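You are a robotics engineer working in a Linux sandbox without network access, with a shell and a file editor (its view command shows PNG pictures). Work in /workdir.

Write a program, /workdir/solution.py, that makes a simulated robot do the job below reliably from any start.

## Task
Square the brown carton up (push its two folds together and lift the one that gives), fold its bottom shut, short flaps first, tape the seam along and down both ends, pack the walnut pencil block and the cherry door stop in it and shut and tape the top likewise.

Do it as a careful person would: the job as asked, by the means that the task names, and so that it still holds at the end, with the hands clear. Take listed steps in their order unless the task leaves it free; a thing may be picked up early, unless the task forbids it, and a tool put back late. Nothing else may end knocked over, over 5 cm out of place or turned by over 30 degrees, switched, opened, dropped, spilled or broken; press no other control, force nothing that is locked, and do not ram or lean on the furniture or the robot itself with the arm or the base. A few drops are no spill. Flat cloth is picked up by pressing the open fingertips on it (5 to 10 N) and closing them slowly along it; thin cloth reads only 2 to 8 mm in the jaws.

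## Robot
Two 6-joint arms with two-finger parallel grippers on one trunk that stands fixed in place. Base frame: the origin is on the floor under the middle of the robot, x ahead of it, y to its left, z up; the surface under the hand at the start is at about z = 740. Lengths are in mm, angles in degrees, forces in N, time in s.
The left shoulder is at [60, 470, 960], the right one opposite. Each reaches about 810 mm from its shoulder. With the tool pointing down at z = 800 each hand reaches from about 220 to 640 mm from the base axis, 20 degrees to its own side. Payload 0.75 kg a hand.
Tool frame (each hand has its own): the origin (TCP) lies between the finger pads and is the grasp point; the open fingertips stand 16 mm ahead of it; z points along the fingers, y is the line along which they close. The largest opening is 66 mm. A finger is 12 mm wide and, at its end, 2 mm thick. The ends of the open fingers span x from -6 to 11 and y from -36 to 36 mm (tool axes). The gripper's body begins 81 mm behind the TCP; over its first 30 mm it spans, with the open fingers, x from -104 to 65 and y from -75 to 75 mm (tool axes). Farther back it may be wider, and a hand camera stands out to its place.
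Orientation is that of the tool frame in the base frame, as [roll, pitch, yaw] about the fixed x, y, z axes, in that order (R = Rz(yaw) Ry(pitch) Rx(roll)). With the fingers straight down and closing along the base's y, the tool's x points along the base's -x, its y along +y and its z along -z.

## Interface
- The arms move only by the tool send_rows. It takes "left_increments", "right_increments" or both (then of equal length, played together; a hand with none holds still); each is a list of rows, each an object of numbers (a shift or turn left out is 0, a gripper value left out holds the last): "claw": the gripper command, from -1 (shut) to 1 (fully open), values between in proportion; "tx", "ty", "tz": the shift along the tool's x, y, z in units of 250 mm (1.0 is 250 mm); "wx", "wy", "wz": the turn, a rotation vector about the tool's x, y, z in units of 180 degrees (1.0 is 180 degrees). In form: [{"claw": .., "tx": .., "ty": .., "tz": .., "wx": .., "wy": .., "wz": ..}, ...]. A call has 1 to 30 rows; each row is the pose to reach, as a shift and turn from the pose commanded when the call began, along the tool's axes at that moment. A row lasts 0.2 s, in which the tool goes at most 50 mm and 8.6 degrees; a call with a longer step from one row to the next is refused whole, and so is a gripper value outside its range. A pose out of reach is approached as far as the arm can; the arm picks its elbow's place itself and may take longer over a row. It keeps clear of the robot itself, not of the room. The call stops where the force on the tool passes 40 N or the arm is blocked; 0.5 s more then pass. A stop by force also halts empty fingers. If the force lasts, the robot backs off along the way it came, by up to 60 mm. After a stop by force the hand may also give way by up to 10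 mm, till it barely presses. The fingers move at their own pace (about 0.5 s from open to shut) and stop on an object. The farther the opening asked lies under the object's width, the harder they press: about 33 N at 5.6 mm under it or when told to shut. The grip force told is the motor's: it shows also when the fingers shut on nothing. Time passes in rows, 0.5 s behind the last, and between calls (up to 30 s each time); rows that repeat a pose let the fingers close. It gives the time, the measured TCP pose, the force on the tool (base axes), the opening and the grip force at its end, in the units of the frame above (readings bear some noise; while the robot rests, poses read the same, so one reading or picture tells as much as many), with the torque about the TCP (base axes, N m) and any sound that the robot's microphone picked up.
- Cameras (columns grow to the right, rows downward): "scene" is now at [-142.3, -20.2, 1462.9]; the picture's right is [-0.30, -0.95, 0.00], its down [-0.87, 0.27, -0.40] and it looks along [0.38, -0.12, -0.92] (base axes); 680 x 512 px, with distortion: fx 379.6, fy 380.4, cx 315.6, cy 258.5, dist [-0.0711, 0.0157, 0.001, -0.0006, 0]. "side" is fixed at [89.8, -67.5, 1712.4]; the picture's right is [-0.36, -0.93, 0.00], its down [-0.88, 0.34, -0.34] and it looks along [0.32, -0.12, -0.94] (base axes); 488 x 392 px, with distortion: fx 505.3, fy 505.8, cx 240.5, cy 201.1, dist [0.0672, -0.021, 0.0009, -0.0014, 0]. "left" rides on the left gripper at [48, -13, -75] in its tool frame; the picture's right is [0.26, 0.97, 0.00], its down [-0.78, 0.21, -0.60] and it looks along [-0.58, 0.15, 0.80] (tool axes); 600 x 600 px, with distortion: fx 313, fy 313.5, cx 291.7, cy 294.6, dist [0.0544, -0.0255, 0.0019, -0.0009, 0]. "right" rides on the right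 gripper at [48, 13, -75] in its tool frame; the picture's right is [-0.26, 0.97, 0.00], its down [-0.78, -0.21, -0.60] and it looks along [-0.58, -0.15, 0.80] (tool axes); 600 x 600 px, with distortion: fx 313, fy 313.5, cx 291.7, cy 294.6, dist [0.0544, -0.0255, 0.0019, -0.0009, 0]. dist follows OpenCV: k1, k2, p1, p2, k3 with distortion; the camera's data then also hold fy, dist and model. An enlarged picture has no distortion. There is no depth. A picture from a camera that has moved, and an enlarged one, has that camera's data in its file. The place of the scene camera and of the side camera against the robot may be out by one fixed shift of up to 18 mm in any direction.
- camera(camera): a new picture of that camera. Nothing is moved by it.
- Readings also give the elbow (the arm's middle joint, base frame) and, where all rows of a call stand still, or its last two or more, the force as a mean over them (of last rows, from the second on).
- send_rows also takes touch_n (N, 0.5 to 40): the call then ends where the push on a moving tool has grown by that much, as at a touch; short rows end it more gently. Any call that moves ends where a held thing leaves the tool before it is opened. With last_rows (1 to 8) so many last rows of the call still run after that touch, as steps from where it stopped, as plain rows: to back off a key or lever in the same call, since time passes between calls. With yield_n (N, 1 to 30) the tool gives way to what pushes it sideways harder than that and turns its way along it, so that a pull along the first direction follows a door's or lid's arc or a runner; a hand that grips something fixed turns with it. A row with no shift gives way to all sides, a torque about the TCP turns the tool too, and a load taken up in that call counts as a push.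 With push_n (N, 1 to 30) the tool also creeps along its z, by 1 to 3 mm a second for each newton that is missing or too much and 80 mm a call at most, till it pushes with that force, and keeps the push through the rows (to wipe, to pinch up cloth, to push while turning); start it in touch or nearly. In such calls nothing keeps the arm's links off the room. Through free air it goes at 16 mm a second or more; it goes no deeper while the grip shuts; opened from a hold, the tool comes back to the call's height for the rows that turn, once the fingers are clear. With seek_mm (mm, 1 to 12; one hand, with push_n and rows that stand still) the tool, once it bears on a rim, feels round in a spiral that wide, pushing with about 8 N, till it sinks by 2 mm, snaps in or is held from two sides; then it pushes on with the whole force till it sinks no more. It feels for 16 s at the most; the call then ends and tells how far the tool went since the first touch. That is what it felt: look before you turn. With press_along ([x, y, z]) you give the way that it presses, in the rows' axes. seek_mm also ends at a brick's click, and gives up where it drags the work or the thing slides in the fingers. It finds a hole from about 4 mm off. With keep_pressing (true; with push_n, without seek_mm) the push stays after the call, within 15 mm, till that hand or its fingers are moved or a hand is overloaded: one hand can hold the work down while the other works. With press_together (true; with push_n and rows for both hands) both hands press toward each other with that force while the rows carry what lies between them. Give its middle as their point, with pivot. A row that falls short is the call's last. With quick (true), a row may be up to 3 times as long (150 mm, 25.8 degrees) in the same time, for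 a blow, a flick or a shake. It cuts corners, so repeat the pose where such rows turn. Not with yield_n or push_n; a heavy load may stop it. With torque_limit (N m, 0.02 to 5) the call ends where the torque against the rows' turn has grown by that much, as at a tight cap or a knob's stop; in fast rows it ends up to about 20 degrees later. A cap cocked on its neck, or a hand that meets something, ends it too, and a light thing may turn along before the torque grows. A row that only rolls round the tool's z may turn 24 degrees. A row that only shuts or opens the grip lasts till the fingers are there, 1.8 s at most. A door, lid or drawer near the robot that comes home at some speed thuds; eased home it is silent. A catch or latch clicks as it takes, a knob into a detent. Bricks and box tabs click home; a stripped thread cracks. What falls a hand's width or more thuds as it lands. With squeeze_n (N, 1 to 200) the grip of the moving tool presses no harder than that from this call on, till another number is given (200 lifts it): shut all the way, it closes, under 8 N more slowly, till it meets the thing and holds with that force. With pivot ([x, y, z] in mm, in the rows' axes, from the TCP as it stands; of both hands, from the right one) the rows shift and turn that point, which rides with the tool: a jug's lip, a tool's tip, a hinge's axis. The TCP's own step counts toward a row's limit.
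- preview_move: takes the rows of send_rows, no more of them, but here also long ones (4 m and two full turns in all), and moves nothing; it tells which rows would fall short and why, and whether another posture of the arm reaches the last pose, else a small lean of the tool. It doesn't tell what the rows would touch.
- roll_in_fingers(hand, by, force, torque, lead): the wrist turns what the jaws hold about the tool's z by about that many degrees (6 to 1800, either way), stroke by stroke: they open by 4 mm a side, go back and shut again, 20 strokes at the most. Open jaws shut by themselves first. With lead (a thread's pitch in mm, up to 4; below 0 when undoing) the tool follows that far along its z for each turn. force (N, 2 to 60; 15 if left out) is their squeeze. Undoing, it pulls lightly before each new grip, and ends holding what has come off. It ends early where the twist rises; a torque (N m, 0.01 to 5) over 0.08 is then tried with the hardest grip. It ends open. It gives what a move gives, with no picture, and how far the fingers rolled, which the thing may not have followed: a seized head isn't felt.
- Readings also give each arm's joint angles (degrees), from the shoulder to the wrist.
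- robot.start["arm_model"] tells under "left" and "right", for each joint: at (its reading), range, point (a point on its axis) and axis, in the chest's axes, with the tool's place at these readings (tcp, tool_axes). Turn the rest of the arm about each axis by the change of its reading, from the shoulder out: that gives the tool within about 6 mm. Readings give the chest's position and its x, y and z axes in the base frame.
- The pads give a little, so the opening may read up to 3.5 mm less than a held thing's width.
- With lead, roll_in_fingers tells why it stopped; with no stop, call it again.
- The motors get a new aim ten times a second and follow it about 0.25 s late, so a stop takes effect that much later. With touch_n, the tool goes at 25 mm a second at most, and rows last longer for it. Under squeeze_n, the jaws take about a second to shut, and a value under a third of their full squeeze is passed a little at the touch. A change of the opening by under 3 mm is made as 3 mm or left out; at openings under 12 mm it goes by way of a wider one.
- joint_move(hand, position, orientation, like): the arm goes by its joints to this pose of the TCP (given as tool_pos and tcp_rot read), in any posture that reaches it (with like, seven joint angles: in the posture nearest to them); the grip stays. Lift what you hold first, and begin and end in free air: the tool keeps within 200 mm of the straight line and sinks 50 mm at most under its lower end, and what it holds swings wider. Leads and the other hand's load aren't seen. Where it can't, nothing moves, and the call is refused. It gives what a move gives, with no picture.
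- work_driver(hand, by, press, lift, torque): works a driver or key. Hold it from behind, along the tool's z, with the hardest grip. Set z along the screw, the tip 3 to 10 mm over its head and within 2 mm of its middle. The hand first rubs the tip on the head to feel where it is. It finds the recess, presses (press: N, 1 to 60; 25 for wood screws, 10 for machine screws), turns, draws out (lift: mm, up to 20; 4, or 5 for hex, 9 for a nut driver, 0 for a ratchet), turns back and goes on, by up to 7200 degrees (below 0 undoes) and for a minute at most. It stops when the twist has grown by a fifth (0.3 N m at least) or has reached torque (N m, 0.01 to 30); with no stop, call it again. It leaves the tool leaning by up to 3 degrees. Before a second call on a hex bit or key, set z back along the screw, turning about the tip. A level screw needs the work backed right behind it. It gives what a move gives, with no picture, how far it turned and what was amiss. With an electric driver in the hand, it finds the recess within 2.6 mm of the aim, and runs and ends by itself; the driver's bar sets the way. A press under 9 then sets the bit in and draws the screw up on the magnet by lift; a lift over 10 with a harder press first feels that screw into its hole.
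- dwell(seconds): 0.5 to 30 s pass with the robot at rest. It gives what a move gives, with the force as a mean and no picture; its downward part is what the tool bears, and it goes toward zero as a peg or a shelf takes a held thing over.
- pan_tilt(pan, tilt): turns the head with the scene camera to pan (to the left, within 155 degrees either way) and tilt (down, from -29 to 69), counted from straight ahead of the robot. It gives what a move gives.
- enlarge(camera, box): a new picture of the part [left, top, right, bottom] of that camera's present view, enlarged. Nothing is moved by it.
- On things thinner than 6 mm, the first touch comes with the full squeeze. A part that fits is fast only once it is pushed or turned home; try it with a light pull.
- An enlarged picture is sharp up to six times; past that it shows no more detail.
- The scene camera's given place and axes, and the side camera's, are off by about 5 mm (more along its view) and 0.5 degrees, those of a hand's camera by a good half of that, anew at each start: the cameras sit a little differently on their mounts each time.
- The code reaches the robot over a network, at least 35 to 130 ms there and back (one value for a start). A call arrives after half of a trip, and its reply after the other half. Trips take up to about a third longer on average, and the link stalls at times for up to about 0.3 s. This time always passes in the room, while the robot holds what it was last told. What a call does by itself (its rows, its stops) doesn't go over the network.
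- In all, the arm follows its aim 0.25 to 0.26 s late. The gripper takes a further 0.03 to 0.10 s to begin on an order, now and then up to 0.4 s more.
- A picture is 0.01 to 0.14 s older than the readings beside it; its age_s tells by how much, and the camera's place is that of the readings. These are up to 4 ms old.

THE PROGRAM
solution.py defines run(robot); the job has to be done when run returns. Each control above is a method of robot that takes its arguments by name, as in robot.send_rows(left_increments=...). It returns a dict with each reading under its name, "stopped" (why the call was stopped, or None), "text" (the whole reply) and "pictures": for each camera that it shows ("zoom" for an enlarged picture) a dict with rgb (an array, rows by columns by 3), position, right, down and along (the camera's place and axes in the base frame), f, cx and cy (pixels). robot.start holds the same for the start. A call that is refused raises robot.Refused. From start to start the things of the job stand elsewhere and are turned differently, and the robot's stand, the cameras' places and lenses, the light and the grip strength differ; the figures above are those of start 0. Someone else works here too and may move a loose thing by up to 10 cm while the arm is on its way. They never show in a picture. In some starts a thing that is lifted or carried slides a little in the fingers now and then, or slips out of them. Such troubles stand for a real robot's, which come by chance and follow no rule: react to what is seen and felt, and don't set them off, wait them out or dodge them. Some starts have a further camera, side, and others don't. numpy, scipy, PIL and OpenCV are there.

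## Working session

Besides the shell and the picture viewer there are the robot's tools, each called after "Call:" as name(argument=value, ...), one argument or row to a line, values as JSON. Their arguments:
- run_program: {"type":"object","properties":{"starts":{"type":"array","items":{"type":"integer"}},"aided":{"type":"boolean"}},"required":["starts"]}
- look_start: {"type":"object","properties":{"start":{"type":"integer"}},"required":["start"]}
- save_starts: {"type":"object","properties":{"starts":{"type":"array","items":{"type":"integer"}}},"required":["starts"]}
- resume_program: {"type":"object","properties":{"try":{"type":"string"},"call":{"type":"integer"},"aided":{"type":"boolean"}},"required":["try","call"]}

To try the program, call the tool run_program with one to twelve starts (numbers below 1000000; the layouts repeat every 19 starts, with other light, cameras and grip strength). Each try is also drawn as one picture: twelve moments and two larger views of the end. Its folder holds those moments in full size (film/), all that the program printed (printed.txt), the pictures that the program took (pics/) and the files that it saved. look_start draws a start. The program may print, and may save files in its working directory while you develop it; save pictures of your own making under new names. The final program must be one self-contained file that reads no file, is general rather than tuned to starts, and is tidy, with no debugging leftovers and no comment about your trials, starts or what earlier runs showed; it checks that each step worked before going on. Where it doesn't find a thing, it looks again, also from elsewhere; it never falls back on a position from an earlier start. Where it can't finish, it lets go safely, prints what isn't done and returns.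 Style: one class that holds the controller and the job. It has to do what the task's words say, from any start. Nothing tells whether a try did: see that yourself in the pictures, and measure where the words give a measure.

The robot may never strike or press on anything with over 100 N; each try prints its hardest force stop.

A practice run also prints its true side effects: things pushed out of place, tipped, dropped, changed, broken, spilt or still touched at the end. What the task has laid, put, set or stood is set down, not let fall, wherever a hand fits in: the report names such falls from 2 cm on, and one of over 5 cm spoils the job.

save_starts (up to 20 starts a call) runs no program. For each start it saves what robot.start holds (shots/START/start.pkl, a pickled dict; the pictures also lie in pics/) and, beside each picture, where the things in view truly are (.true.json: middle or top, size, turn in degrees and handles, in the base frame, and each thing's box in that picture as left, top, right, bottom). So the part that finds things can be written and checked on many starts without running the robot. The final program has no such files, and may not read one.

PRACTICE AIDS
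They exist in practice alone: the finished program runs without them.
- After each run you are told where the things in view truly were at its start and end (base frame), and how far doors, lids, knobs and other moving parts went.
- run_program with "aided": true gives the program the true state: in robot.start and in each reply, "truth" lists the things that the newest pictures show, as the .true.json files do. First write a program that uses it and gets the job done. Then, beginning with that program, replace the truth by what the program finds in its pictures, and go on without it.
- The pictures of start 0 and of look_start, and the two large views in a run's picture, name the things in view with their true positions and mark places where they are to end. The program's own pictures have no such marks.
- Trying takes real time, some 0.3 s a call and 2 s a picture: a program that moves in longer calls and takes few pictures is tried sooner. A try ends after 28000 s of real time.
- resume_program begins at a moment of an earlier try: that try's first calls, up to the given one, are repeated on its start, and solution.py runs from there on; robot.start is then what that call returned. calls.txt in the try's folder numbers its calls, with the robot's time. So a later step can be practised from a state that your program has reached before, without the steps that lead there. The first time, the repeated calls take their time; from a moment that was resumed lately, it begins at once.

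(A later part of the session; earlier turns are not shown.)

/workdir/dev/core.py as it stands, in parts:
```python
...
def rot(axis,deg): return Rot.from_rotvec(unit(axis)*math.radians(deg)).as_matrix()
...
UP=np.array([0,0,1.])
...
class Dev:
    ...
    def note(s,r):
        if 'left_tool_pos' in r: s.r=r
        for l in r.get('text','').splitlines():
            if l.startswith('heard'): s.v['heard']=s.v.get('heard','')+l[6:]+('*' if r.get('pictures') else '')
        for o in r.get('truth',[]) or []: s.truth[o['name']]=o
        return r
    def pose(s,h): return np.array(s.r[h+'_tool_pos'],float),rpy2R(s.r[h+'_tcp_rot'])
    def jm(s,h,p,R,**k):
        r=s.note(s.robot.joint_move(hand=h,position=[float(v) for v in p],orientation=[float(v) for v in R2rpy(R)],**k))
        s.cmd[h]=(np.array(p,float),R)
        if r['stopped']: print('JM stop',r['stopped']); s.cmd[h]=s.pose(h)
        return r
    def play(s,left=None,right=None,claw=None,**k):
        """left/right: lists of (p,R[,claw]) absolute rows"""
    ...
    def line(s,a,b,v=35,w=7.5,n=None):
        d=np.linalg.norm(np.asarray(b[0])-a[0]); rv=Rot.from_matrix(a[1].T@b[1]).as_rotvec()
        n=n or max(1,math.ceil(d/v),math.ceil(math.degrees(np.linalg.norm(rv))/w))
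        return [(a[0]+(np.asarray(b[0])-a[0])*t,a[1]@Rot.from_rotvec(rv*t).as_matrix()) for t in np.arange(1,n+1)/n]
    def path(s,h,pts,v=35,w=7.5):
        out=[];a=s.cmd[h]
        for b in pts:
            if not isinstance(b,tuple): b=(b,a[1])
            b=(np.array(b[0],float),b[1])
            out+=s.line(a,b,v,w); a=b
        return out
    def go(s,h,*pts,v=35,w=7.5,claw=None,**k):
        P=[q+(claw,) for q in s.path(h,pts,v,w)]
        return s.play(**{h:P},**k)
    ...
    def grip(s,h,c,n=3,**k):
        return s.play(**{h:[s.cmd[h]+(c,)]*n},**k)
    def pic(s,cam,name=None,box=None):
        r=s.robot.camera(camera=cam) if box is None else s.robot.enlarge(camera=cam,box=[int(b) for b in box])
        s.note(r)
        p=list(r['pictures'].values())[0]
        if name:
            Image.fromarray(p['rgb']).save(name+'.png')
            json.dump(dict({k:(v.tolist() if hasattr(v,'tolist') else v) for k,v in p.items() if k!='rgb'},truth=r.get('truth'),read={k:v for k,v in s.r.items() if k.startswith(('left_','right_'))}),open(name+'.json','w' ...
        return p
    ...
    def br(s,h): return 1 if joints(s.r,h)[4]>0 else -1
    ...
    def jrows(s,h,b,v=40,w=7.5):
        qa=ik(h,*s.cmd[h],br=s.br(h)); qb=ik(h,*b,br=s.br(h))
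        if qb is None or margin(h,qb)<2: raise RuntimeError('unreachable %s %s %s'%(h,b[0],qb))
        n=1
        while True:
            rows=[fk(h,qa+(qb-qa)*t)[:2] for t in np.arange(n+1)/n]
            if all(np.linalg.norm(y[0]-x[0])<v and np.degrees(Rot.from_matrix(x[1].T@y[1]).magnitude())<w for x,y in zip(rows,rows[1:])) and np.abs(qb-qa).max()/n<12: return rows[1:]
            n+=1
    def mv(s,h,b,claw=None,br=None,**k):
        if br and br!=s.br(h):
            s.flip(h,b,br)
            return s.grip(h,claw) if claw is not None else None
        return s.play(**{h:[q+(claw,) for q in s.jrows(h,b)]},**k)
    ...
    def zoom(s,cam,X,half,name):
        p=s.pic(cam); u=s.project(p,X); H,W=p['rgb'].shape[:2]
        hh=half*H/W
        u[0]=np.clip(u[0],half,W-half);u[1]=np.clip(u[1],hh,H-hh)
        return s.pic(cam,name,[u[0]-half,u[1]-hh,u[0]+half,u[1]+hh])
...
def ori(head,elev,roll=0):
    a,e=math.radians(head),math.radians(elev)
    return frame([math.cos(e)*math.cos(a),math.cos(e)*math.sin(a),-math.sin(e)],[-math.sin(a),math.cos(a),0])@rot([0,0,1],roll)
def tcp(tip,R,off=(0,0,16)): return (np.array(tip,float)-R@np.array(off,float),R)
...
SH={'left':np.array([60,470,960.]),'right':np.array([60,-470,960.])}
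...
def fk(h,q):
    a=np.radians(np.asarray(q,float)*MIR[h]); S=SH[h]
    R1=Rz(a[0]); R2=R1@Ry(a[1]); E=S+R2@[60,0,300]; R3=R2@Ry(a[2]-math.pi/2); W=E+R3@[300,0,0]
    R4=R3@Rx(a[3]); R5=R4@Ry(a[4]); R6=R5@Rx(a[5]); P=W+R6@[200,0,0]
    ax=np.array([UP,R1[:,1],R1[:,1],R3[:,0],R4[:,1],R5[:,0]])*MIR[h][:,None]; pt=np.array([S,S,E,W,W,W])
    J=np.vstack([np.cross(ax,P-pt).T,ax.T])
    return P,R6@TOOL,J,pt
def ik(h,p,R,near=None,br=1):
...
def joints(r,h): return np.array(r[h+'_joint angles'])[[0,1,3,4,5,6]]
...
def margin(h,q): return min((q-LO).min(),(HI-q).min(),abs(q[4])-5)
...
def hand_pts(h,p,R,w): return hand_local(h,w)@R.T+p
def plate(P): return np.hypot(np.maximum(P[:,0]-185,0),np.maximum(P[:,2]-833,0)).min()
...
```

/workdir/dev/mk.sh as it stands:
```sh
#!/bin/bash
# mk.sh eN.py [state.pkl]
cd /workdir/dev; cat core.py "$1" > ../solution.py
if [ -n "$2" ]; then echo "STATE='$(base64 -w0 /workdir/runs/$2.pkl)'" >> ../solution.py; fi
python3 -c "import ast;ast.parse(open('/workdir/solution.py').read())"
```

View /tmp/m.png

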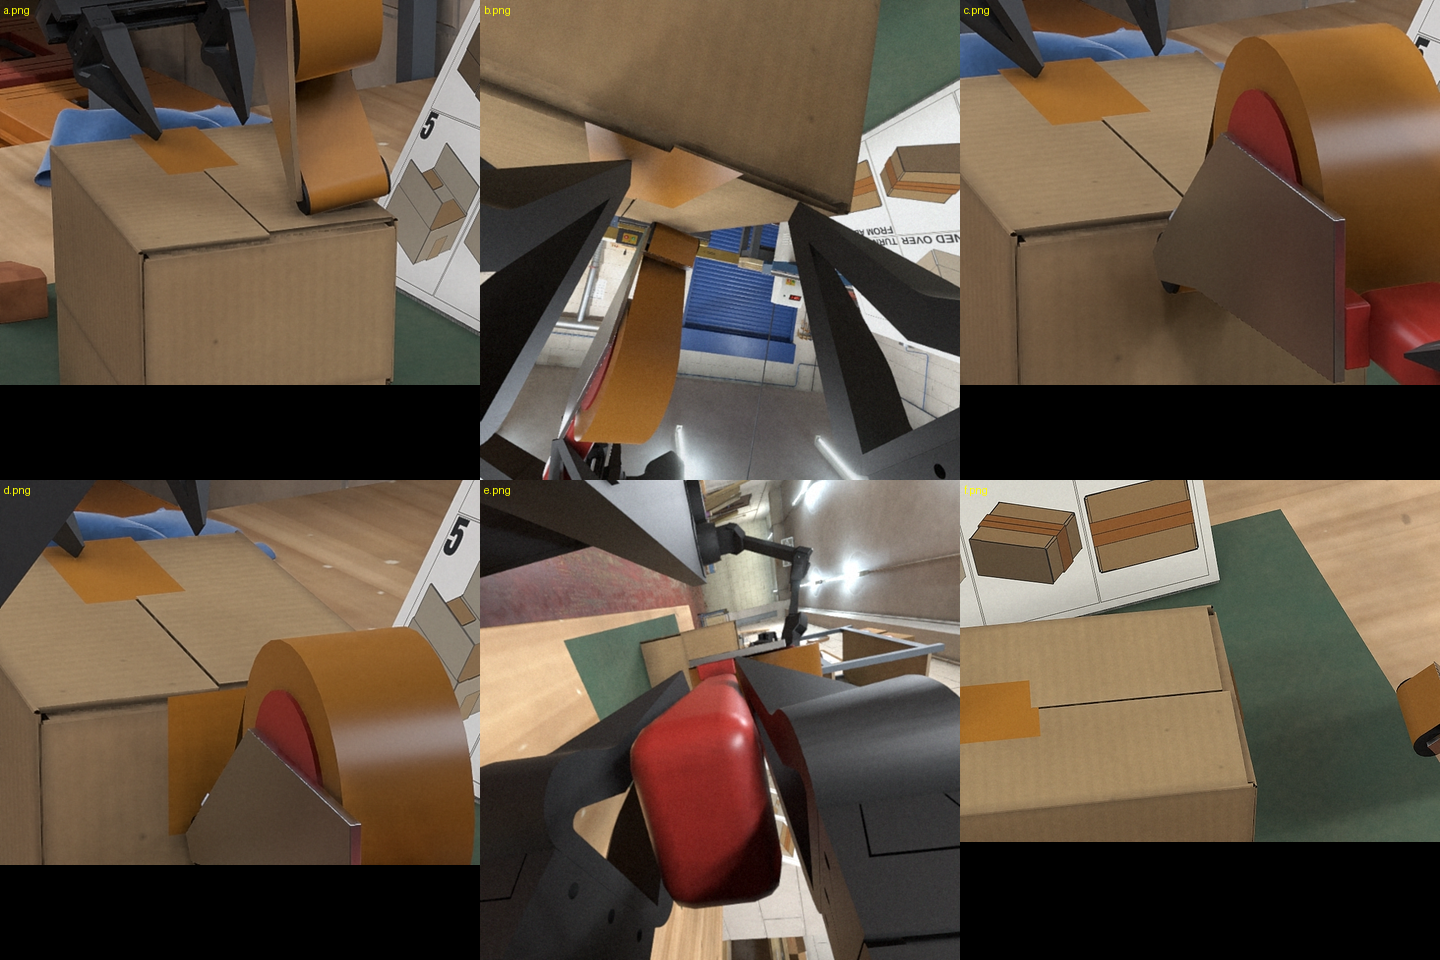

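```bash
cd /workdir/dev; for f in e20 e22 e24 e32; do echo "--- $f"; cat $f.py; done; sed -n '/^def turn(/,/^def rate/p' core.py; cd ..; for r in 036 038 040; do echo == $r; cut -c1-170 runs/${r}_start15/printed.txt | head -24; done
```

```text
--- e20
def run(robot):
    d=Dev(robot); d.go('right',d.cmd['right'][0]+UP*30); S=sides(d); pinchfold(d,'right',*S['S2'],54); d.save('pre2')
    d.go('right',d.cmd['right'][0]+[0,-90,30]); S=sides(d); K={'left':S['S1'],'right':S['S2']}
    def at(h,phi,gap=0):
        H,n=K[h]; return pushpose(H,n,phi,np.interp(phi,[80,130],[58,48]),gap,ori(hd(-n),np.interp(phi,[70,125],[40,58])))
    d.mv2(at('left',20,80),at('right',20,80),claw=claw(30),br=[(at('left',f),at('right',f)) for f in(20,60,90,125)]); d.go2(at('left',20,20),at('right',20,20),v=15)
    e={h:d.pose(h)[0]-d.cmd[h][0] for h in SH}; print(e)
    def sweep(ph): d.play(**{h:[(p-e[h],R) for f in ph for p,R in[at(h,f)]] for h in SH})
    last=10
    for top,back in((50,50),(75,75),(100,55),(115,65),(130,75)):
        sweep(np.arange(last,top+1,5)); look(d); d.walls('bent %d'%top); print(d.r['left_ft_force'],d.r['right_ft_force'],*[d.pose(h)[0]-d.cmd[h][0]-e[h] for h in SH])
        if abs(ang(d,'left wall')-90)>25: raise RuntimeError('collapsed')
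        last=back
        if back<top: sweep(np.arange(top,last-1,-5)); look(d); d.walls('rest')
    d.go2(d.cmd['left'][0]+[0,90,70],d.cmd['right'][0]+[0,-90,70]); d.zoom('scene',S['O']+UP*900,90,'sh'); d.walls(); d.save('shorts')
--- e22
def run(robot):
    d=Dev(robot); P,u,w=seam(d); RL=ori(hd(-u)-8,45); oL=(-6,0,16); RV=frame(-UP,x=w); oV=(2.5,0,16)
    def S1(phi,gap=0):
        s,z=arc(38,phi,105,3.4+gap,-3.5); return tcp(P(s,0,z),RL,oL)
    V=lambda s,z:tcp(P(s,-25,z),RV,oV)
    d.mv('right',V(-14,110),claw=1); d.mv('left',S1(60,90),claw=-1,br=max((1,-1),key=lambda b:rate('left',[S1(60,90),S1(100)],b)))
    d.go2(S1(60,20),V(-14,65),v=15); eL=settle(d,'left',S1(60,20)); eR=settle(d,'right',V(-14,65))
    L=lambda q:(q[0]+eL,q[1]); Q=lambda q:(q[0]+eR,q[1])
    d.go2(L(S1(85)),Q(V(-14,35)),v=6); d.go2(L(S1(110)),Q(V(-8,12)),v=6); rep(d,'S1')
    d.go('right',Q(V(-2,-8)),Q(V(0,-18)),v=6); rep(d,'hold'); d.zoom('scene',P(0,0,0),90,'a')
    d.go('left',L(S1(60,30)),v=15); rep(d,'left off'); d.save('hold')
    def A(phi,gap=0,r=62):
        t,z=arc(r,phi,75,3.4+gap); return tcp(P(62,t+2,z),RL,oL)
    d.go('left',tcp(P(135,40,70),RL,oL),tcp(P(135,105,62),RL,oL),A(0,30),v=20); eL=settle(d,'left',A(0,30)); d.go('left',L(A(0)),v=8); last=0
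    for top in(20,45,70,90,100):
        d.go('left',*[L(A(f,0,np.interp(f,[45,90],[62,52]))) for f in np.linspace(last,top,6)],v=8); last=top; rep(d,'A%d'%top)
        if top==45: d.zoom('scene',P(0,0,0),90,'b')
        if top>40 and max(ang(d,'back bottom flap'),ang(d,'front bottom flap'))<12: return
    d.go('left',d.cmd['left'][0]-UP*4); d.go('right',Q(V(0,100)),v=15); rep(d,'out'); d.zoom('scene',P(0,0,0),90,'c'); d.save('A')
    RB=ori(hd(w),48)
    def B(phi,gap=0,r=62):
        t,z=arc(r,phi,75,3.4+gap); return tcp(P(0,-t,z),RB,oL)
    d.go('right',d.cmd['right'][0]-w*80+UP*10); d.mv('right',B(20,70),claw=-1); d.go('right',B(0,25),v=15); eR=settle(d,'right',B(0,25)); d.go('right',Q(B(0)),v=8); last=0
    for top in(20,45,70,90,100):
        d.go('right',*[Q(B(f,0,np.interp(f,[45,90],[62,45]))) for f in np.linspace(last,top,6)],v=8); last=top; rep(d,'B%d'%top)
    d.zoom('scene',P(0,0,0),90,'d'); d.save('B')
--- e24
def run(robot):
    d=Dev(robot); P,u,w=seam(d); RL=ori(hd(-u)-8,45); oL=(-6,0,16); g=math.radians(30)
    def A(phi,back=0):
        D,N=flapdirs(w,phi); z=-u*math.cos(g)-D*math.sin(g)
        return tcp(P(72,75,0)+38*D+1.7*N-z*back,frame(z,x=-D),(2.5,0,16))
    print('rate',[rate('left',[A(0,70),A(0),A(35),A(70),A(35,70)],b) for b in(1,-1)],d.br('left'))
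    br=max((1,-1),key=lambda b:rate('left',[A(0,70),A(0),A(35),A(70),A(35,70)],b))
    d.go('left',tcp(P(150,10,80),RL,oL)); d.mv('left',A(0,75),claw=claw(50),br=br); e=settle(d,'left',A(0,75)); L=lambda q:(q[0]+e,q[1])
    d.go('left',L(A(0)),v=12); d.zoom('scene',P(0,0,0),90,'a'); d.grip('left',-1,n=4); d.show('pinch',['left']); last=0
    for top in(25,50,72):
        d.play(left=[L(A(f)) for f in np.linspace(last,top,8)]); last=top; rep(d,'A%d'%top)
    d.zoom('scene',P(0,0,0),90,'b')
    d.go('right',d.cmd['right'][0]+UP*120-w*10,v=20); rep(d,'out')
    d.play(left=[L(A(f)) for f in np.linspace(72,40,8)]); d.grip('left',claw(24)); d.go('left',L(A(40,75)),v=15); rep(d,'free'); d.save('A')
    P,u,w=seam(d); RB=ori(hd(w),48); RL=ori(hd(-u)-25,45)
    def F(sg,phi,gap=0):
        t,z=arc(np.interp(phi,[45,90],[62,48]),phi,75,3.4+gap); return tcp(P(45 if sg>0 else 25,sg*t,z),RL if sg>0 else RB,(11,0,16))
    d.go('left',tcp(P(120,90,95),RL,oL),claw=-1); d.go('right',d.cmd['right'][0]-w*90)
    d.mv2(F(1,35,40),F(-1,20,70),claw=-1); d.go2(F(1,35,20),F(-1,0,20),v=15); e={'left':settle(d,'left',F(1,35,20)),'right':settle(d,'right',F(-1,0,20))}
    L=lambda q:(q[0]+e['left'],q[1]); Q=lambda q:(q[0]+e['right'],q[1]); d.go2(L(F(1,35)),Q(F(-1,0)),v=8); la,lb=35,0
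    for a,b in((60,25),(85,50),(100,75),(105,95),(105,105)):
        d.play(left=[L(F(1,f)) for f in np.linspace(la,a,6)],right=[Q(F(-1,f)) for f in np.linspace(lb,b,6)]); la,lb=a,b; rep(d,'AB%d'%b)
        if d.r['stopped']: return
    d.zoom('scene',P(0,0,0),90,'c'); d.save('AB')
--- e32
def run(robot):
    d=Dev(robot); d.note(d.robot.pan_tilt(pan=-20,tilt=55)); P,u,w=seam(d); oL=(11,0,16); RL=ori(hd(-u),45)
    d.go('right',d.cmd['right'][0]-UP*4,v=5)
    d.go('left',d.cmd['left'][0]+UP*50+w*25,d.cmd['left'][0]+UP*100+w*20,v=12); rep(d,'off')
    d.go('left',tcp(P(70,0,85),RL,oL),claw=1); e=settle(d,'left',d.cmd['left']); d.go('left',tcp(P(70,0,-22)+e,RL,oL),v=8); rep(d,'held'); d.pic('left','a')
    d.go('right',d.cmd['right'][0]+UP*65-w*20,v=8); d.go('right',d.cmd['right'][0]-w*130); rep(d,'off'); d.save('held')
    if min(ang(d,'front bottom flap'),ang(d,'back bottom flap'))<88: return
    takegun(d); P,u,w=seam(d)
    q=gunat(d,P(-170,-130,30),0,u); jgo(d,'right',ik('right',*q,br=-1),6); gunrep(d,'up',P,u,w); Gun(d).fit(); d.go('right',gunat(d,P(-150,0,10),0,u),gunat(d,P(-145,0,-35),0,u),v=15); gunrep(d,'at',P,u,w); d.save('wall')
    G=lambda s,z,al=0:gunat(d,P(s,0,z),al,u); R=lambda t:gunrep(d,t,P,u,w)
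    for s in(-118,-106): d.go('right',G(s,-35),v=4); R(s)
    for z in(-15,5): d.go('right',G(-107,z),v=5); R(z)
    d.go('right',G(-107,14,3),G(-102,17,6),G(-95,14,10),v=4); R('edge')
    for s in(-60,-10,30): d.go('right',G(s,9,10),v=6); R(s)
    d.zoom('side',P(-50,0,0),70,'b'); d.save('mid')
def turn(d,O,u,F,zend,xend,t0=0,gam=34,W=66,sgn=1):
    u=unit([u[0],u[1],0]); w=np.cross(UP,u); g=math.radians(gam); m=(sgn*w-UP)/math.sqrt(2)
    def hand(h,O,phi,gap,F=0):
        s=1 if h=='left' else -1; z=s*u*math.cos(g)+m*math.sin(g); R=frame(z,x=m); Q=rot(u,-sgn*phi)
        p,R=tcp(O-s*u*(108.5+gap),Q@R,(11,0,16) if False else (-6,0,16))
        return give(h,p,R,s*u*F,ik(h,p,R,br=-1)) if F else (p,R)
    O=np.array(O,float); E=np.array([xend,O[1],zend])
    d.mv2(hand('left',O+[0,0,90],0,45),hand('right',O+[0,0,90],0,45),claw=claw(W),br=-1)
    d.go2(hand('left',O,0,22),hand('right',O,0,22),v=20)
    e={h:d.pose(h)[0]-d.cmd[h][0] for h in SH}; print('err',e)
    def both(O,phi,gap,F=0): return [(p-e[h]*[1,0,1],R) for h in SH for p,R in [hand(h,O,phi,gap,F)]]
    d.go2(*both(O,0,0),v=5); d.go2(*both(O,0,0,F),v=5); d.show('clamp')
    top=np.array([(O[0]+xend)/2,O[1],905.])
    way=[(O+(top-O)*f,phi) for f,phi in((.25,0),(.5,6),(.75,18),(1,35),(1,55))]+[(top+(E-top)*f,phi) for f,phi in((.2,70),(.45,82),(.6,90))]
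    for i,(X,phi) in enumerate(way):
        d.go2(*both(X,phi,0,F),v=12,w=4)
        if i in(0,4,7): look(d); print(phi,*box(d)[0:1],box(d)[1][:,1]*100,ang(d,'left wall'),d.r['left_ft_force'],d.r['right_ft_force'])
    d.go2(*both(E,90,0,F),v=5); look(d); print('down',box(d)[0],box(d)[1][:,1]*100); d.show()
    d.go2(*both(E,90,0,2),v=3); d.go2(*both(E,90,25),v=5); d.go2(*both(E+[0,0,60],90,70),v=20)
    look(d); print('free',box(d)[0],box(d)[1][:,1]*100); d.walls()

def rate(h,poses,br):
== 036
pinchfold 24 -1 1 19.8
pinched r t 205.7 p [ 388.9 -276.9  972.5] dp [1.4 0.5 3.1] dR [ 0.5 -0.3  0.1] F [1.8, -0.4, 6.2] w 2.4
54 t 211.5 C [305.0, -153.0, 866.0] -91.0 90 W [83, 83] B [22, 31, -1, -2] T [-1, 0, 0, 2]
rest t 214.9 C [305.0, -153.0, 866.0] -91.0 90 W [83, 83] B [22, 22, -1, -2] T [-1, 0, 0, 2]
SAVED pre2 155
branch left 1 18
branch right 1 39
{'left': array([-1.8,  2.5, -9.6]), 'right': array([-0.1,  0.3,  3.6])}
bent 50 t 225.5 C [318.0, -143.0, 866.0] -93.0 90 W [84, 84] B [44, 44, -2, -2] T [-1, 0, 0, 2]
[-2.7, 10.2, 0.3] [-3.7, -6.7, 2.6] [20.  12.1 -2.4] [  2.9 -10.7  -3.4]
bent 75 t 227.5 C [325.0, -144.0, 866.0] -94.0 90 W [85, 85] B [62, 68, -5, -6] T [-1, 0, -2, 7]
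[-2.6, 9.7, 4.6] [-6.1, -11.9, 11.3] [28.2 14.6  6.5] [  9.3 -13.4   3.5]
bent 100 t 229.5 C [319.0, -142.0, 866.0] -93.0 90 W [87, 87] B [89, 97, 1, -2] T [-1, 0, 2, 0]
[-1.8, 6.0, 5.0] [-3.4, -5.4, 12.0] [14.9  5.4  9.6] [ 4.4 -1.7  6.5]
rest t 232.3 C [317.0, -142.0, 866.0] -94.0 90 W [88, 88] B [72, 60, 0, -2] T [-1, 0, 2, 0]
bent 115 t 235.8 C [322.0, -143.0, 866.0] -94.0 90 W [88, 88] B [100, 102, 3, -2] T [-1, 0, -1, 3]
[-0.4, 6.3, 5.4] [-5.4, -11.2, 28.7] [ 9.5  1.9 11.5] [ 9.3 -3.2 16.7]
rest t 238.8 C [320.0, -143.0, 866.0] -94.0 90 W [88, 88] B [80, 71, 1, -2] T [-1, 0, 0, 2]
bent 130 t 242.4 C [318.0, -143.0, 866.0] -95.0 90 W [89, 89] B [105, 106, 12, -2] T [-1, 0, 3, -2]
[7.5, -6.2, 13.2] [-4.9, -8.5, 29.3] [10.6 -1.5 18. ] [12.1 -0.3 24.5]
rest t 245.6 C [319.0, -144.0, 866.0] -95.0 90 W [89, 89] B [90, 82, 3, -2] T [-1, 0, 2, 1]
 t 247.2 C [319.0, -140.0, 866.0] -95.0 90 W [88, 88] B [71, 60, 2, -2] T [-1, 0, 2, 1]
SAVED shorts 187
== 038
S1 t 285.6 [416.5 -96.  866. ] -27 W 87 [114, 74, 1, -1] [-1, 0, 1, 0] [ 2. -2.  5.] [3. 4. 0.] [ 3. -0.  2.] [ 3.  1. -5.] 66.0
hold t 287.6 [416.  -96.5 866. ] -27 W 87 [115, 93, 1, -1] [-1, 0, 1, 0] [ 1. -2.  6.] [2. 1. 3.] [ 3. -0.  1.] [ 6. -2.  0.] 66.0
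left off t 289.9 [416.  -96.5 866. ] -27 W 87 [95, 93, 1, -1] [-1, 0, 1, 0] [ 2. -3. -2.] [2. 1. 3.] [  0.   1. -21.] [ 5. -2.  0.] 65.9
SAVED hold 222
A20 t 297.3 [416. -97. 866.] -27 W 87 [95, 93, 1, 8] [-1, 0, 1, 0] [-3.  8.  1.] [ 2. -0.  3.] [ 4.  7. -8.] [ 5. -2.  0.] 66.0
A45 t 299.3 [ 415.  -109.5  866. ] -22 W 87 [96, 93, 1, 10] [-1, 0, 2, 0] [-2.  8.  3.] [ 0. -0.  2.] [ 8.  9. -6.] [ 6. -3.  0.] 66.0
== 040
rate [np.float64(23.622846563096275), np.float64(23.622846563096275)] 1
pinch l t 298.6 p [371.    7.8 974.4] dp [-6.5 -1.8 -8.8] dR [ 1.5  0.3 -0.9] F [-2.2, 2.1, 0.1] w 3.2
A25 t 300.8 [415.5 -86.5 867. ] -29 W 89 [96, 94, 1, 19] [-1, 0, -1, 0] [-2.  3.  1.] [1. 1. 4.] [-7. -2. -7.] [1. 2. 0.] 66.0
A50 t 303.1 [415.  -84.5 867. ] -29 W 89 [95, 93, 1, 44] [-1, 0, -2, 0] [-2.  1.  1.] [2. 1. 3.] [-9. -3. -9.] [1. 3. 0.] 66.0
A72 t 305.6 [415.5 -82.5 868. ] -29 W 89 [96, 94, 1, 65] [-1, 0, -3, 0] [-2.  1.  0.] [1. 2. 3.] [-10.  -5. -10.] [1. 3. 0.] 66.0
out t 308.2 [424.5 -76.  869. ] -28 W 89 [88, 88, 1, 66] [-1, 0, -3, 0] [-0.  1.  1.] [ 1.  0. -1.] [-3. -0. -9.] [  1.   1. -13.] 66.0
free t 313.7 [424.5 -78.  866. ] -28 W 89 [84, 86, 1, 34] [-1, 0, 1, 0] [ 0. -5. -2.] [ 1.  1. -1.] [  1.  -2. -18.] [  1.   1. -10.] 66.0
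SAVED A 251
AB25 t 329.4 [440.  -61.5 867. ] -24 W 89 [87, 88, 15, 58] [-1, 0, 1, 2] [0. 4. 2.] [-4. -8.  1.] [14. 11. -5.] [ 1. -7. -1.] 0.0
AB50 t 331.4 [443. -57. 866.] -24 W 89 [89, 89, 34, 78] [-1, 0, 0, 5] [3. 2. 6.] [-5. -6.  4.] [13.  9.  2.] [ 3. -5.  4.] 0.0
AB75 t 333.5 [442.5 -58.  866. ] -24 W 90 [90, 90, 54, 89] [-1, 0, 1, 4] [ 4. -1.  5.] [ 1. -1.  9.] [11.  6.  5.] [ 6.  1. 15.] 0.0
AB95 t 335.5 [440. -62. 866.] -24 W 90 [90, 90, 73, 90] [-1, 0, 4, 1] [ 2. -1.  7.] [3. 3. 8.] [8. 2. 7.] [ 7.  3. 18.] 0.0
AB105 t 337.5 [439. -63. 866.] -24 W 90 [90, 90, 85, 90] [-1, 0, 6, 0] [ 2. -2.  8.] [4. 2. 6.] [6. 1. 7.] [ 7.  4. 16.] 0.0
SAVED AB 277
```

```bash
cd /workdir; python3 - <<'E'
import pickle,json
T=json.load(open('shots/15/pics/000_scene.true.json'))['things']
for v in T:
    print({k:x for k,x in v.items() if k not in('box','moves','shut_open')})
print()
st=pickle.load(open('runs/032_start15/stand.pkl','rb'))
for k,v in st['truth'].items():
    if 'brown' in k: print({k:x for k,x in v.items() if k not in('box','moves','shut_open')})
r=pickle.load(open('shots/15/start.pkl','rb'))
print([k for k in r]); print({k:v for k,v in r['pictures']['scene'].items() if k!='rgb'})
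E
cat dev/lay.py | head -30; python3 dev/lay.py | head -22
```

```text
{'name': 'brown carton', 'centre': [445.0, -130.0, 742.0], 'size': [210.0, 101.0, 4.0], 'yaw': -90.0, 'tilt': 0, 'foot_top_z': [740.0, 743.0]}
{'name': 'walnut pencil block', 'centre': [553.0, 168.0, 759.0], 'size': [110.0, 44.0, 38.0], 'yaw': -99.0, 'tilt': 0, 'foot_top_z': [740.0, 778.0]}
{'name': 'brown carton inside', 'top': [400.0, -130.0, 818.0], 'size': [198.0, 138.0], 'yaw': -90.0}
{'name': 'cherry door stop', 'centre': [381.0, 168.0, 757.0], 'size': [120.0, 38.0, 34.0], 'yaw': 78.0, 'tilt': 0, 'foot_top_z': [740.0, 774.0]}
{'name': 'brown carton left bottom flap', 'centre': [360.0, -100.0, 748.0], 'handles': [[330.0, -124.0, 749.0]], 'axis': [0.0, -1.0, 0.03], 'pivot': [398.0, -100.0, 748.0], 'now': 0.0}
{'name': 'brown carton front bottom flap', 'centre': [356.0, -130.0, 742.0], 'handles': [[326.0, -96.0, 742.0]], 'axis': [0.0, 1.0, 0.0], 'pivot': [394.0, -130.0, 742.0], 'now': 0.0}
{'name': 'brown carton left wall', 'centre': [445.0, -100.0, 748.0], 'axis': [-1.0, 0.0, 0.0], 'pivot': [445.0, -175.0, 749.0], 'now': 2.0}
{'name': 'brown carton back bottom flap', 'centre': [356.0, -280.0, 751.0], 'handles': [[326.0, -314.0, 751.0]], 'axis': [0.0, -1.0, 0.0], 'pivot': [394.0, -280.0, 751.0], 'now': 0.0}
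{'name': 'brown carton back wall', 'centre': [445.0, -280.0, 751.0], 'axis': [-1.0, 0.0, 0.0], 'pivot': [445.0, -385.0, 749.0], 'now': 178.0}
{'name': 'brown carton right bottom flap', 'centre': [360.0, -310.0, 744.0], 'handles': [[330.0, -286.0, 744.0]], 'axis': [0.0, 1.0, -0.03], 'pivot': [398.0, -310.0, 744.0], 'now': -0.0}
{'name': 'brown carton left top flap', 'centre': [530.0, -100.0, 748.0], 'handles': [[560.0, -100.0, 748.0]], 'axis': [0.0, 1.0, -0.03], 'pivot': [492.0, -100.0, 748.0], 'now': 0.0}
{'name': 'brown carton front top flap', 'centre': [534.0, -130.0, 742.0], 'handles': [[564.0, -130.0, 742.0]], 'axis': [0.0, -1.0, 0.0], 'pivot': [496.0, -130.0, 742.0], 'now': 0.0}
{'name': 'brown carton right wall', 'centre': [445.0, -310.0, 744.0], 'axis': [-1.0, 0.0, 0.0], 'pivot': [445.0, -235.0, 743.0], 'now': 2.0}
{'name': 'brown carton back top flap', 'centre': [534.0, -280.0, 751.0], 'handles': [[564.0, -280.0, 751.0]], 'axis': [0.0, 1.0, 0.0], 'pivot': [496.0, -280.0, 751.0], 'now': 0.0}
{'name': 'red tape gun', 'centre': [465.0, -480.0, 769.0], 'size': [307.0, 125.0, 58.0], 'yaw': 0.0, 'tilt': 0, 'foot_top_z': [740.0, 798.0], 'handles': [[371.0, -497.0, 769.0]]}
{'name': 'carton leaflet', 'centre': [745.0, -130.0, 873.0], 'size': [420.0, 193.0, 265.0], 'yaw': -90.0, 'tilt': 0, 'foot_top_z': [740.0, 1005.0]}

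{'name': 'brown carton', 'centre': [334.0, -130.0, 866.0], 'size': [210.0, 101.0, 4.0], 'yaw': -88.0, 'tilt': 90, 'foot_top_z': [816.0, 917.0]}
{'name': 'brown carton inside', 'top': [410.0, -127.0, 911.0], 'size': [198.0, 138.0], 'yaw': -88.0}
{'name': 'brown carton left bottom flap', 'centre': [406.0, -31.0, 951.0], 'handles': [[430.0, -33.0, 981.0]], 'axis': [0.99, -0.1, 0.0], 'pivot': [406.0, -31.0, 913.0], 'now': 0.0}
{'name': 'brown carton front bottom flap', 'centre': [334.0, -130.0, 955.0], 'handles': [[332.0, -96.0, 985.0]], 'axis': [-0.04, 1.0, 0.0], 'pivot': [334.0, -130.0, 917.0], 'now': 0.2}
{'name': 'brown carton left wall', 'centre': [406.0, -31.0, 866.0], 'axis': [0.0, 0.0, 1.0], 'pivot': [480.0, -40.0, 866.0], 'now': 81.7}
{'name': 'brown carton back bottom flap', 'centre': [486.0, -145.0, 955.0], 'handles': [[487.0, -179.0, 985.0]], 'axis': [0.04, -1.0, 0.0], 'pivot': [487.0, -145.0, 917.0], 'now': 0.9}
{'name': 'brown carton back wall', 'centre': [487.0, -145.0, 866.0], 'axis': [0.0, 0.0, 1.0], 'pivot': [489.0, -250.0, 866.0], 'now': 98.3}
{'name': 'brown carton right bottom flap', 'centre': [414.0, -244.0, 951.0], 'handles': [[390.0, -242.0, 981.0]], 'axis': [-0.99, 0.1, 0.0], 'pivot': [414.0, -244.0, 913.0], 'now': -0.0}
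{'name': 'brown carton left top flap', 'centre': [406.0, -30.0, 782.0], 'handles': [[406.0, -29.0, 752.0]], 'axis': [-0.99, 0.1, 0.0], 'pivot': [406.0, -31.0, 820.0], 'now': -1.2}
{'name': 'brown carton front top flap', 'centre': [335.0, -130.0, 778.0], 'handles': [[335.0, -130.0, 748.0]], 'axis': [0.04, -1.0, 0.0], 'pivot': [334.0, -130.0, 816.0], 'now': 1.4}
{'name': 'brown carton right wall', 'centre': [414.0, -244.0, 866.0], 'axis': [0.0, 0.0, 1.0], 'pivot': [340.0, -235.0, 866.0], 'now': 81.7}
{'name': 'brown carton back top flap', 'centre': [486.0, -145.0, 778.0], 'handles': [[485.0, -145.0, 748.0]], 'axis': [-0.04, 1.0, 0.0], 'pivot': [487.0, -145.0, 816.0], 'now': 1.0}
{'name': 'brown carton right top flap', 'centre': [414.0, -244.0, 782.0], 'handles': [[414.0, -244.0, 752.0]], 'axis': [0.99, -0.1, 0.0], 'pivot': [414.0, -244.0, 820.0], 'now': 0.0}
['stopped', 'text', 'clock', 'left_tool_pos', 'left_tcp_rot', 'left_ft_force', 'left_moment', 'left_gripper_width', 'left_finger_force', 'left_joint angles', 'left_elbow', 'right_tool_pos', 'right_tcp_rot', 'right_ft_force', 'right_moment', 'right_gripper_width', 'right_finger_force', 'right_joint angles', 'right_elbow', 'chest position', 'chest axes', 'head pan, tilt', 'pictures', 'arm_model']
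{'position': array([-113.7,   15.1, 1490.7]), 'right': array([ 0.1599, -0.9871,  0.    ]), 'down': array([-0.7201, -0.1166, -0.684 ]), 'along': array([ 0.6752,  0.1094, -0.7295]), 'f': 360.3, 'cx': 315.6, 'cy': 258.5, 'fy': 361.1, 'dist': array([-0.0711,  0.0157,  0.001 , -0.0006,  0.    ]), 'model': 'radial', 'age_s': 0.031}
import json,numpy as np,glob
L=[]
for n in range(19):
    T={}
    for f in glob.glob(f'/workdir/shots/{n}/pics/*.true.json'):
        for o in json.load(open(f))['things']: T[o['name']]=o
    L.append(T)
if __name__=='__main__':
  for n,T in enumerate(L):
    s='%2d '%n
    for k in('brown carton','walnut pencil block','cherry door stop','red tape gun','carton leaflet'):
        o=T.get(k); s+=' | %4d %4d %4d'%(o['centre'][0],o['centre'][1],o['yaw']) if o else ' |      -       '
    s+=' '+str([(k[:9],o['centre'][:2]) for k,o in T.items() if not k.startswith(('brown','walnut','cherry','red tape','carton'))])
    print(s, 'side' if glob.glob(f'/workdir/shots/{n}/pics/*side*') else '')
 0  |  345 -280  -90 |  436   89   95 |  293   77 -125 |  365 -630    0 |  645 -280  -90 [('blue buff', [551.0, 255.0])] side
 1  |  377 -370  -54 |  551   74  132 |  350   52  126 |  491 -648  -12 |  760 -299  -89 [('blue buff', [651.0, 255.0])] side
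 2  |  369 -103  -67 |  475  256  136 |  298  239  174 |  395 -408  -20 |      -        [('blue buff', [601.0, 455.0])] side
 3  |  434 -149 -112 |  444  143 -122 |  318  141  -94 |  437 -577   21 |  702 -127 -106 [] side
 4  |  391 -243  -88 |  467   45  -92 |  304  158 -165 |  415 -580    0 |  695 -230  -90 [('blue buff', [601.0, 305.0]), ('touch-up ', [663.0, 708.0])] side
 5  |      -        |  469  221  -94 |  339  231   16 |      -        |  702  -95  -93 [('blue buff', [601.0, 405.0])] side
 6  |  383 -276  -82 |  554  -10 -149 |  387  123   87 |  436 -621    5 |      -        [] side
 7  |  461 -126 -114 |  488  200   41 |  315  141 -133 |      -        |  704 -151 -101 [] side
 8  |  433 -178  -96 |  540  187  -60 |  377  154  -57 |      -        |      -        [] side
 9  |  478   -9 -113 |  533  277   61 |  430  298  -73 |      -        |      -        [('blue buff', [701.0, 455.0])] side
10  |  396 -148  -96 |  483  112   60 |  347  109   14 |  428 -499   -1 |  714 -190  -99 [('blue buff', [601.0, 355.0])] side
11  |  343 -165  -82 |  503  279  158 |  378  283  -92 |      -        |      -        [] side
12  |  418 -196  -77 |  548   84  -54 |  403   97  -24 |  493 -542   20 |      -        [] side
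13  |  426  -46  -87 |  554  272    1 |  388  235  -28 |  457 -419   -5 |  750  -56  -98 [] side
14  |  345 -130  -90 |  415  200  -90 |  293  263  162 |  365 -480    0 |  645 -130  -90 [('blue buff', [551.0, 405.0])] side
15  |  445 -130  -90 |  553  168  -99 |  381  168   78 |  465 -480    0 |  745 -130  -90 [] side
16  |      -        |  579   45   11 |  408   71  -91 |      -        |      -        [] side
17  |  473 -161  -96 |  560  239   33 |  387  183 -175 |  446 -501  -15 |  760 -169  -87 [] side
18  |  405 -165  -94 |  480  151  -35 |  310   54  175 |  415 -580    0 |  695 -230  -90 [('blue buff', [601.0, 305.0])] side
```

```bash
cd /workdir/dev; cat > e43.py <<'E'
def run(robot):
    d=Dev(robot); rng=np.random.default_rng(int(abs(robot.start['left_tool_pos'][0])*10)); LOG=[]
    d.note(d.robot.pan_tilt(pan=-12,tilt=52))
    def ok(h,rows):
        for p,R in rows:
            q=ik(h,p,R,br=d.br(h))
            if q is None or margin(h,q)<5: return False
            Q=hand_pts(h,p,R,66)
            if Q[:,2].min()<835 or plate(Q)<25 or Q[:,0].max()>560 or Q[:,0].min()<120: return False
        return True
    def log(h,tag,rows):
        LOG.append(dict(h=h,tag=tag,path=[ik(h,p,R,br=d.br(h)) for p,R in rows],q=joints(d.r,h),F=d.r[h+'_ft_force'],M=d.r[h+'_moment'],pose=d.pose(h),stop=d.r['stopped']))
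    park={'left':tcp([330,330,1000],ori(-40,70)),'right':tcp([330,-600,1000],ori(0,85))}
    d.mv('left',park['left']); d.mv('right',park['right']); d.pic('scene','scene0')
    C=np.array(d.truth['brown carton']['centre'])+rot(UP,d.truth['brown carton']['yaw'])@[75,0,5]; d.zoom('scene',C,130,'scene1')
    for h in SH:
        n=0
        for i in range(4000):
            T=C+[rng.uniform(-50,40),rng.uniform(-90,150 if h=='right' else 220),0]
            R=ori(rng.uniform(-120,-40) if h=='left' else rng.uniform(-30,150),rng.uniform(28,90),rng.choice([0,0,0,90,-90,180])+rng.normal()*12)
            b=(T-R[:,2]*rng.uniform(130,260),R)
            if not ok(h,[b]): continue
            rows=d.jrows(h,b)
            if not ok(h,rows): continue
            a=d.cmd[h]; d.mv(h,b,claw=1); log(h,'big',[a]+rows); d.pic(h,'%s%02d'%(h,n)); LOG[-1]['pic']='%s%02d'%(h,n)
            for k in range(3):
                a=d.cmd[h]; b=(a[0]+rng.normal(size=3)*rng.choice([4,10,25]),Rot.from_rotvec(rng.normal(size=3)*rng.choice([0,.03,.1])).as_matrix()@a[1]); rows=d.line(a,b,v=rng.choice([6,15,30]))
                if not ok(h,rows): continue
                d.play(**{h:rows}); log(h,'small',[a]+rows)
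            if n%2==0: d.pic(h,'%s%02db'%(h,n)); LOG[-1]['pic']='%s%02db'%(h,n)
            n+=1
            if n==22: break
        d.go(h,d.cmd[h][0]+UP*30) if ok(h,[(d.cmd[h][0]+UP*30,d.cmd[h][1])]) else None
        d.jm(h,*park[h])
    d.grip('left',-1); d.pic('left','lshut'); d.grip('right',-1); d.pic('right','rshut')
    pickle.dump(LOG,open('cal.pkl','wb')); print(len(LOG))
E
./mk.sh e43.py; time python3 dry.py 15; python3 dry.py 3
```

```text
dry ok

dry ok

real	0m23.637s
user	0m23.244s
sys	0m0.286s
```

Call:
run_program(
  starts=[15,3],
  aided=true,
)

```text
start 15: the program ran to its end; ended at 335 s after 246 calls; force stops 0; side effects: none; picture: runs/059_start15/film.png
truly, at the start (base frame, mm): brown carton middle [445.0, -130.0, 742.0], turned -90.0 degrees; walnut pencil block middle [553.0, 168.0, 759.0], turned -99.0 degrees; brown carton inside top [400.0, -130.0, 818.0], turned -90.0 degrees; cherry door stop middle [381.0, 168.0, 757.0], turned 78.0 degrees; brown carton left bottom flap middle [360.0, -100.0, 748.0], turned to 0.0 degrees (shut 90.0, open 0.0); brown carton front bottom flap middle [356.0, -130.0, 742.0], turned to 0.0 degrees (shut 90.0, open 0.0); brown carton left wall middle [445.0, -100.0, 748.0], turned to 2.0 degrees (shut 90.0, open 0.0); brown carton back bottom flap middle [356.0, -280.0, 751.0], turned to 0.0 degrees (shut 90.0, open 0.0); brown carton back wall middle [445.0, -280.0, 751.0], turned to 178.0 degrees (shut 90.0, open 0.0); brown carton right bottom flap middle [360.0, -310.0, 744.0], turned to -0.0 degrees (shut 90.0, open 0.0); brown carton left top flap middle [530.0, -100.0, 748.0], turned to 0.0 degrees (shut 90.0, open 0.0); brown carton front top flap middle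 [534.0, -130.0, 742.0], turned to 0.0 degrees (shut 90.0, open 0.0); brown carton right wall middle [445.0, -310.0, 744.0], turned to 2.0 degrees (shut 90.0, open 0.0); brown carton back top flap middle [534.0, -280.0, 751.0], turned to 0.0 degrees (shut 90.0, open 0.0); red tape gun middle [465.0, -480.0, 769.0], turned 0.0 degrees; carton leaflet middle [745.0, -130.0, 873.0], turned -90.0 degrees
truly, at the end (base frame, mm): brown carton middle [445.0, -130.0, 742.0], turned -90.0 degrees; walnut pencil block middle [553.0, 168.0, 759.0], turned -99.0 degrees; brown carton inside top [400.0, -130.0, 818.0], turned -90.0 degrees; cherry door stop middle [381.0, 168.0, 757.0], turned 78.0 degrees; red tape gun middle [465.0, -480.0, 769.0], turned 0.0 degrees; brown carton right bottom flap middle [360.0, -310.0, 744.0], turned to -0.0 degrees (shut 90.0, open 0.0); brown carton right wall middle [445.0, -310.0, 744.0], turned to 2.0 degrees (shut 90.0, open 0.0); brown carton back bottom flap middle [356.0, -280.0, 751.0], turned to 0.0 degrees (shut 90.0, open 0.0); blue buffing cloth middle [651.0, 405.0, 758.0], its own corners [[542.0, 376.0, 741.0], [650.0, 402.0, 741.0], [771.0, 472.0, 741.0], [674.0, 341.0, 741.0]], 26% lying open; brown carton back wall middle [445.0, -280.0, 751.0], turned to 178.0 degrees (shut 90.0, open 0.0); brown carton right top flap middle [530.0, -310.0, 744.0], turned to -0.0 degrees (shut 90.0, open 0.0)
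truly, parts that move: brown carton left bottom flap turns from 90 (shut) to 0 (open) degrees: 0 at the start, 0 to 0 on the way, 0 at the end; brown carton front bottom flap turns from 90 (shut) to 0 (open) degrees: 0 at the start, 0 to 0 on the way, 0 at the end; brown carton left wall turns from 90 (shut) to 0 (open) degrees: 2 at the start, 2 to 2 on the way, 2 at the end; brown carton back bottom flap turns from 90 (shut) to 0 (open) degrees: 0 at the start, 0 to 0 on the way, 0 at the end; brown carton back wall turns from 90 (shut) to 0 (open) degrees: 178 at the start, 178 to 178 on the way, 178 at the end; brown carton right bottom flap turns from 90 (shut) to 0 (open) degrees: -0 at the start, -0 to -0 on the way, -0 at the end; brown carton left top flap turns from 90 (shut) to 0 (open) degrees: 0 at the start, 0 to 0 on the way, 0 at the end; brown carton front top flap turns from 90 (shut) to 0 (open) degrees: 0 at the start, 0 to 0 on the way, 0 at the end
165

start 3: the program ran to its end; ended at 350 s after 246 calls; force stops 0; side effects: none; picture: runs/059_start3/film.png
truly, at the start (base frame, mm): brown carton middle [434.0, -149.0, 742.0], turned -112.0 degrees; walnut pencil block middle [444.0, 143.0, 759.0], turned -122.0 degrees; brown carton inside top [393.0, -133.0, 818.0], turned -112.0 degrees; cherry door stop middle [318.0, 141.0, 757.0], turned -94.0 degrees; brown carton back bottom flap middle [296.0, -256.0, 751.0], turned to 0.0 degrees (shut 90.0, open 0.0); brown carton back wall middle [379.0, -289.0, 751.0], turned to 178.0 degrees (shut 90.0, open 0.0); brown carton right bottom flap middle [289.0, -285.0, 744.0], turned to -0.0 degrees (shut 90.0, open 0.0); brown carton front bottom flap middle [352.0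, -117.0, 742.0], turned to 0.0 degrees (shut 90.0, open 0.0); brown carton left bottom flap middle [366.0, -90.0, 748.0], turned to 0.0 degrees (shut 90.0, open 0.0); brown carton left wall middle [445.0, -121.0, 748.0], turned to 2.0 degrees (shut 90.0, open 0.0); brown carton back top flap middle [461.0, -321.0, 751.0], turned to 0.0 degrees (shut 90.0, open 0.0); brown carton front top flap middle [517.0, -182.0, 742.0], turned to 0.0 degrees (shut 90.0, open 0.0); brown carton left top flap middle [524.0, -153.0, 748.0], turned to 0.0 degrees (shut 90.0, open 0.0); carton leaflet middle [702.0, -127.0, 873.0], turned -106.0 degrees; red tape gun middle [437.0, -577.0, 769.0], turned 21.0 degrees
truly, at the end (base frame, mm): brown carton middle [434.0, -149.0, 742.0], turned -112.0 degrees; walnut pencil block middle [444.0, 143.0, 759.0], turned -122.0 degrees; brown carton inside top [393.0, -133.0, 818.0], turned -112.0 degrees; cherry door stop middle [318.0, 141.0, 757.0], turned -94.0 degrees; red tape gun middle [437.0, -577.0, 769.0], turned 21.0 degrees; blue buffing cloth middle [601.0, 355.0, 758.0], its own corners [[492.0, 326.0, 741.0], [600.0, 352.0, 741.0], [721.0, 422.0, 741.0], [624.0, 291.0, 741.0]], 26% lying open; brown carton right top flap middle [447.0, -348.0, 744.0], turned to -0.0 degrees (shut 90.0, open 0.0); brown carton right wall middle [368.0, -317.0, 744.0], turned to 2.0 degrees (shut 90.0, open 0.0); brown carton back top flap middle [461.0, -321.0, 751.0], turned to 0.0 degrees (shut 90.0, open 0.0); brown carton back wall middle [379.0, -289.0, 751.0], turned to 178.0 degrees (shut 90.0, open 0.0); brown carton right bottom flap middle [289.0, -285.0, 744.0], turned to -0.0 degrees (shut 90.0, open 0.0); brown carton back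 bottom flap middle [296.0, -256.0, 751.0], turned to 0.0 degrees (shut 90.0, open 0.0)
truly, parts that move: brown carton back bottom flap turns from 90 (shut) to 0 (open) degrees: 0 at the start, 0 to 0 on the way, 0 at the end; brown carton back wall turns from 90 (shut) to 0 (open) degrees: 178 at the start, 178 to 178 on the way, 178 at the end; brown carton right bottom flap turns from 90 (shut) to 0 (open) degrees: -0 at the start, -0 to -0 on the way, -0 at the end; brown carton front bottom flap turns from 90 (shut) to 0 (open) degrees: 0 at the start, 0 to 0 on the way, 0 at the end; brown carton left bottom flap turns from 90 (shut) to 0 (open) degrees: 0 at the start, 0 to 0 on the way, 0 at the end; brown carton left wall turns from 90 (shut) to 0 (open) degrees: 2 at the start, 2 to 2 on the way, 2 at the end; brown carton back top flap turns from 90 (shut) to 0 (open) degrees: 0 at the start, 0 to 0 on the way, 0 at the end; brown carton front top flap turns from 90 (shut) to 0 (open) degrees: 0 at the start, 0 to 0 on the way, 0 at the end
163
```

```bash
cd /workdir/dev; cat > a1.py <<'E'
import sys; sys.path.insert(0,'.')
from core import *
from scipy.optimize import least_squares
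np.set_printoptions(precision=2)
for run in('059_start15','059_start3'):
    L=pickle.load(open(f'../runs/{run}/cal.pkl','rb'))
    for h in SH:
        E=[e for e in L if e['h']==h]
        out=[]
        for j in range(6):
            # clean samples: joint moved monotonic by a lot at the end
            X=[];Y=[]
            for e in E:
                P=np.array(e['path'])[:,j]; dq=P[-1]-P[0]
                if e['tag']=='big' and abs(dq)>6:
                    p,R,J,pt=fk(h,P[-1]*0+np.array(e['path'][-1]))
                    X.append([1,np.sign(dq),J[2,j]/1000]); Y.append(e['q'][j]-P[-1])
            X=np.array(X);Y=np.array(Y); c=np.linalg.lstsq(X,Y,rcond=None)[0]
            print(run[4:],h[0],j,len(Y),'const,fric,grav',c,'res',round((Y-X@c).std(),2),'raw',round(Y.std(),2))
E
python3 a1.py
```

```text
start15 l 0 11 const,fric,grav [-0.02 -0.07  0.  ] res 0.09 raw 0.11
start15 l 1 18 const,fric,grav [-2.97 -0.84 -6.48] res 0.39 raw 0.79
start15 l 2 16 const,fric,grav [0.4  0.18 3.51] res 0.88 raw 0.91
start15 l 3 21 const,fric,grav [ 0.28 -0.2  -3.36] res 0.33 raw 0.47
start15 l 4 19 const,fric,grav [ 0.04  0.04 -5.71] res 0.46 raw 0.49
start15 l 5 21 const,fric,grav [-0.15 -0.2   0.  ] res 0.41 raw 0.46
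start15 r 0 17 const,fric,grav [-0.05 -0.08  0.  ] res 0.1 raw 0.13
start15 r 1 18 const,fric,grav [-2.3  -0.88 -5.95] res 0.18 raw 0.67
start15 r 2 17 const,fric,grav [-0.85 -0.5  -2.95] res 0.26 raw 0.55
start15 r 3 17 const,fric,grav [ 0.4  -0.13  4.67] res 0.36 raw 0.41
start15 r 4 17 const,fric,grav [ 0.   -0.28 -0.8 ] res 0.31 raw 0.41
start15 r 5 21 const,fric,grav [-0.29 -0.11 -0.  ] res 0.5 raw 0.51
start3 l 0 14 const,fric,grav [ 0.08 -0.09  0.  ] res 0.1 raw 0.14
start3 l 1 19 const,fric,grav [-2.87 -0.79 -6.3 ] res 0.43 raw 0.78
start3 l 2 19 const,fric,grav [ 4.24  0.01 13.4 ] res 0.95 raw 1.01
start3 l 3 17 const,fric,grav [ 0.04 -0.18 -0.68] res 0.25 raw 0.31
start3 l 4 17 const,fric,grav [ 0.33 -0.07 -1.25] res 0.48 raw 0.49
start3 l 5 19 const,fric,grav [ 0.14 -0.35  0.  ] res 0.23 raw 0.42
start3 r 0 18 const,fric,grav [ 0.09 -0.19  0.  ] res 0.15 raw 0.25
start3 r 1 15 const,fric,grav [-0.99 -0.63 -3.17] res 0.19 raw 0.59
start3 r 2 20 const,fric,grav [-0.66 -0.37 -2.08] res 0.2 raw 0.43
start3 r 3 19 const,fric,grav [-0.08 -0.35  6.38] res 0.26 raw 0.4
start3 r 4 20 const,fric,grav [ 0.06 -0.2   1.06] res 0.21 raw 0.29
start3 r 5 21 const,fric,grav [-0.02 -0.25 -0.  ] res 0.27 raw 0.37
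```

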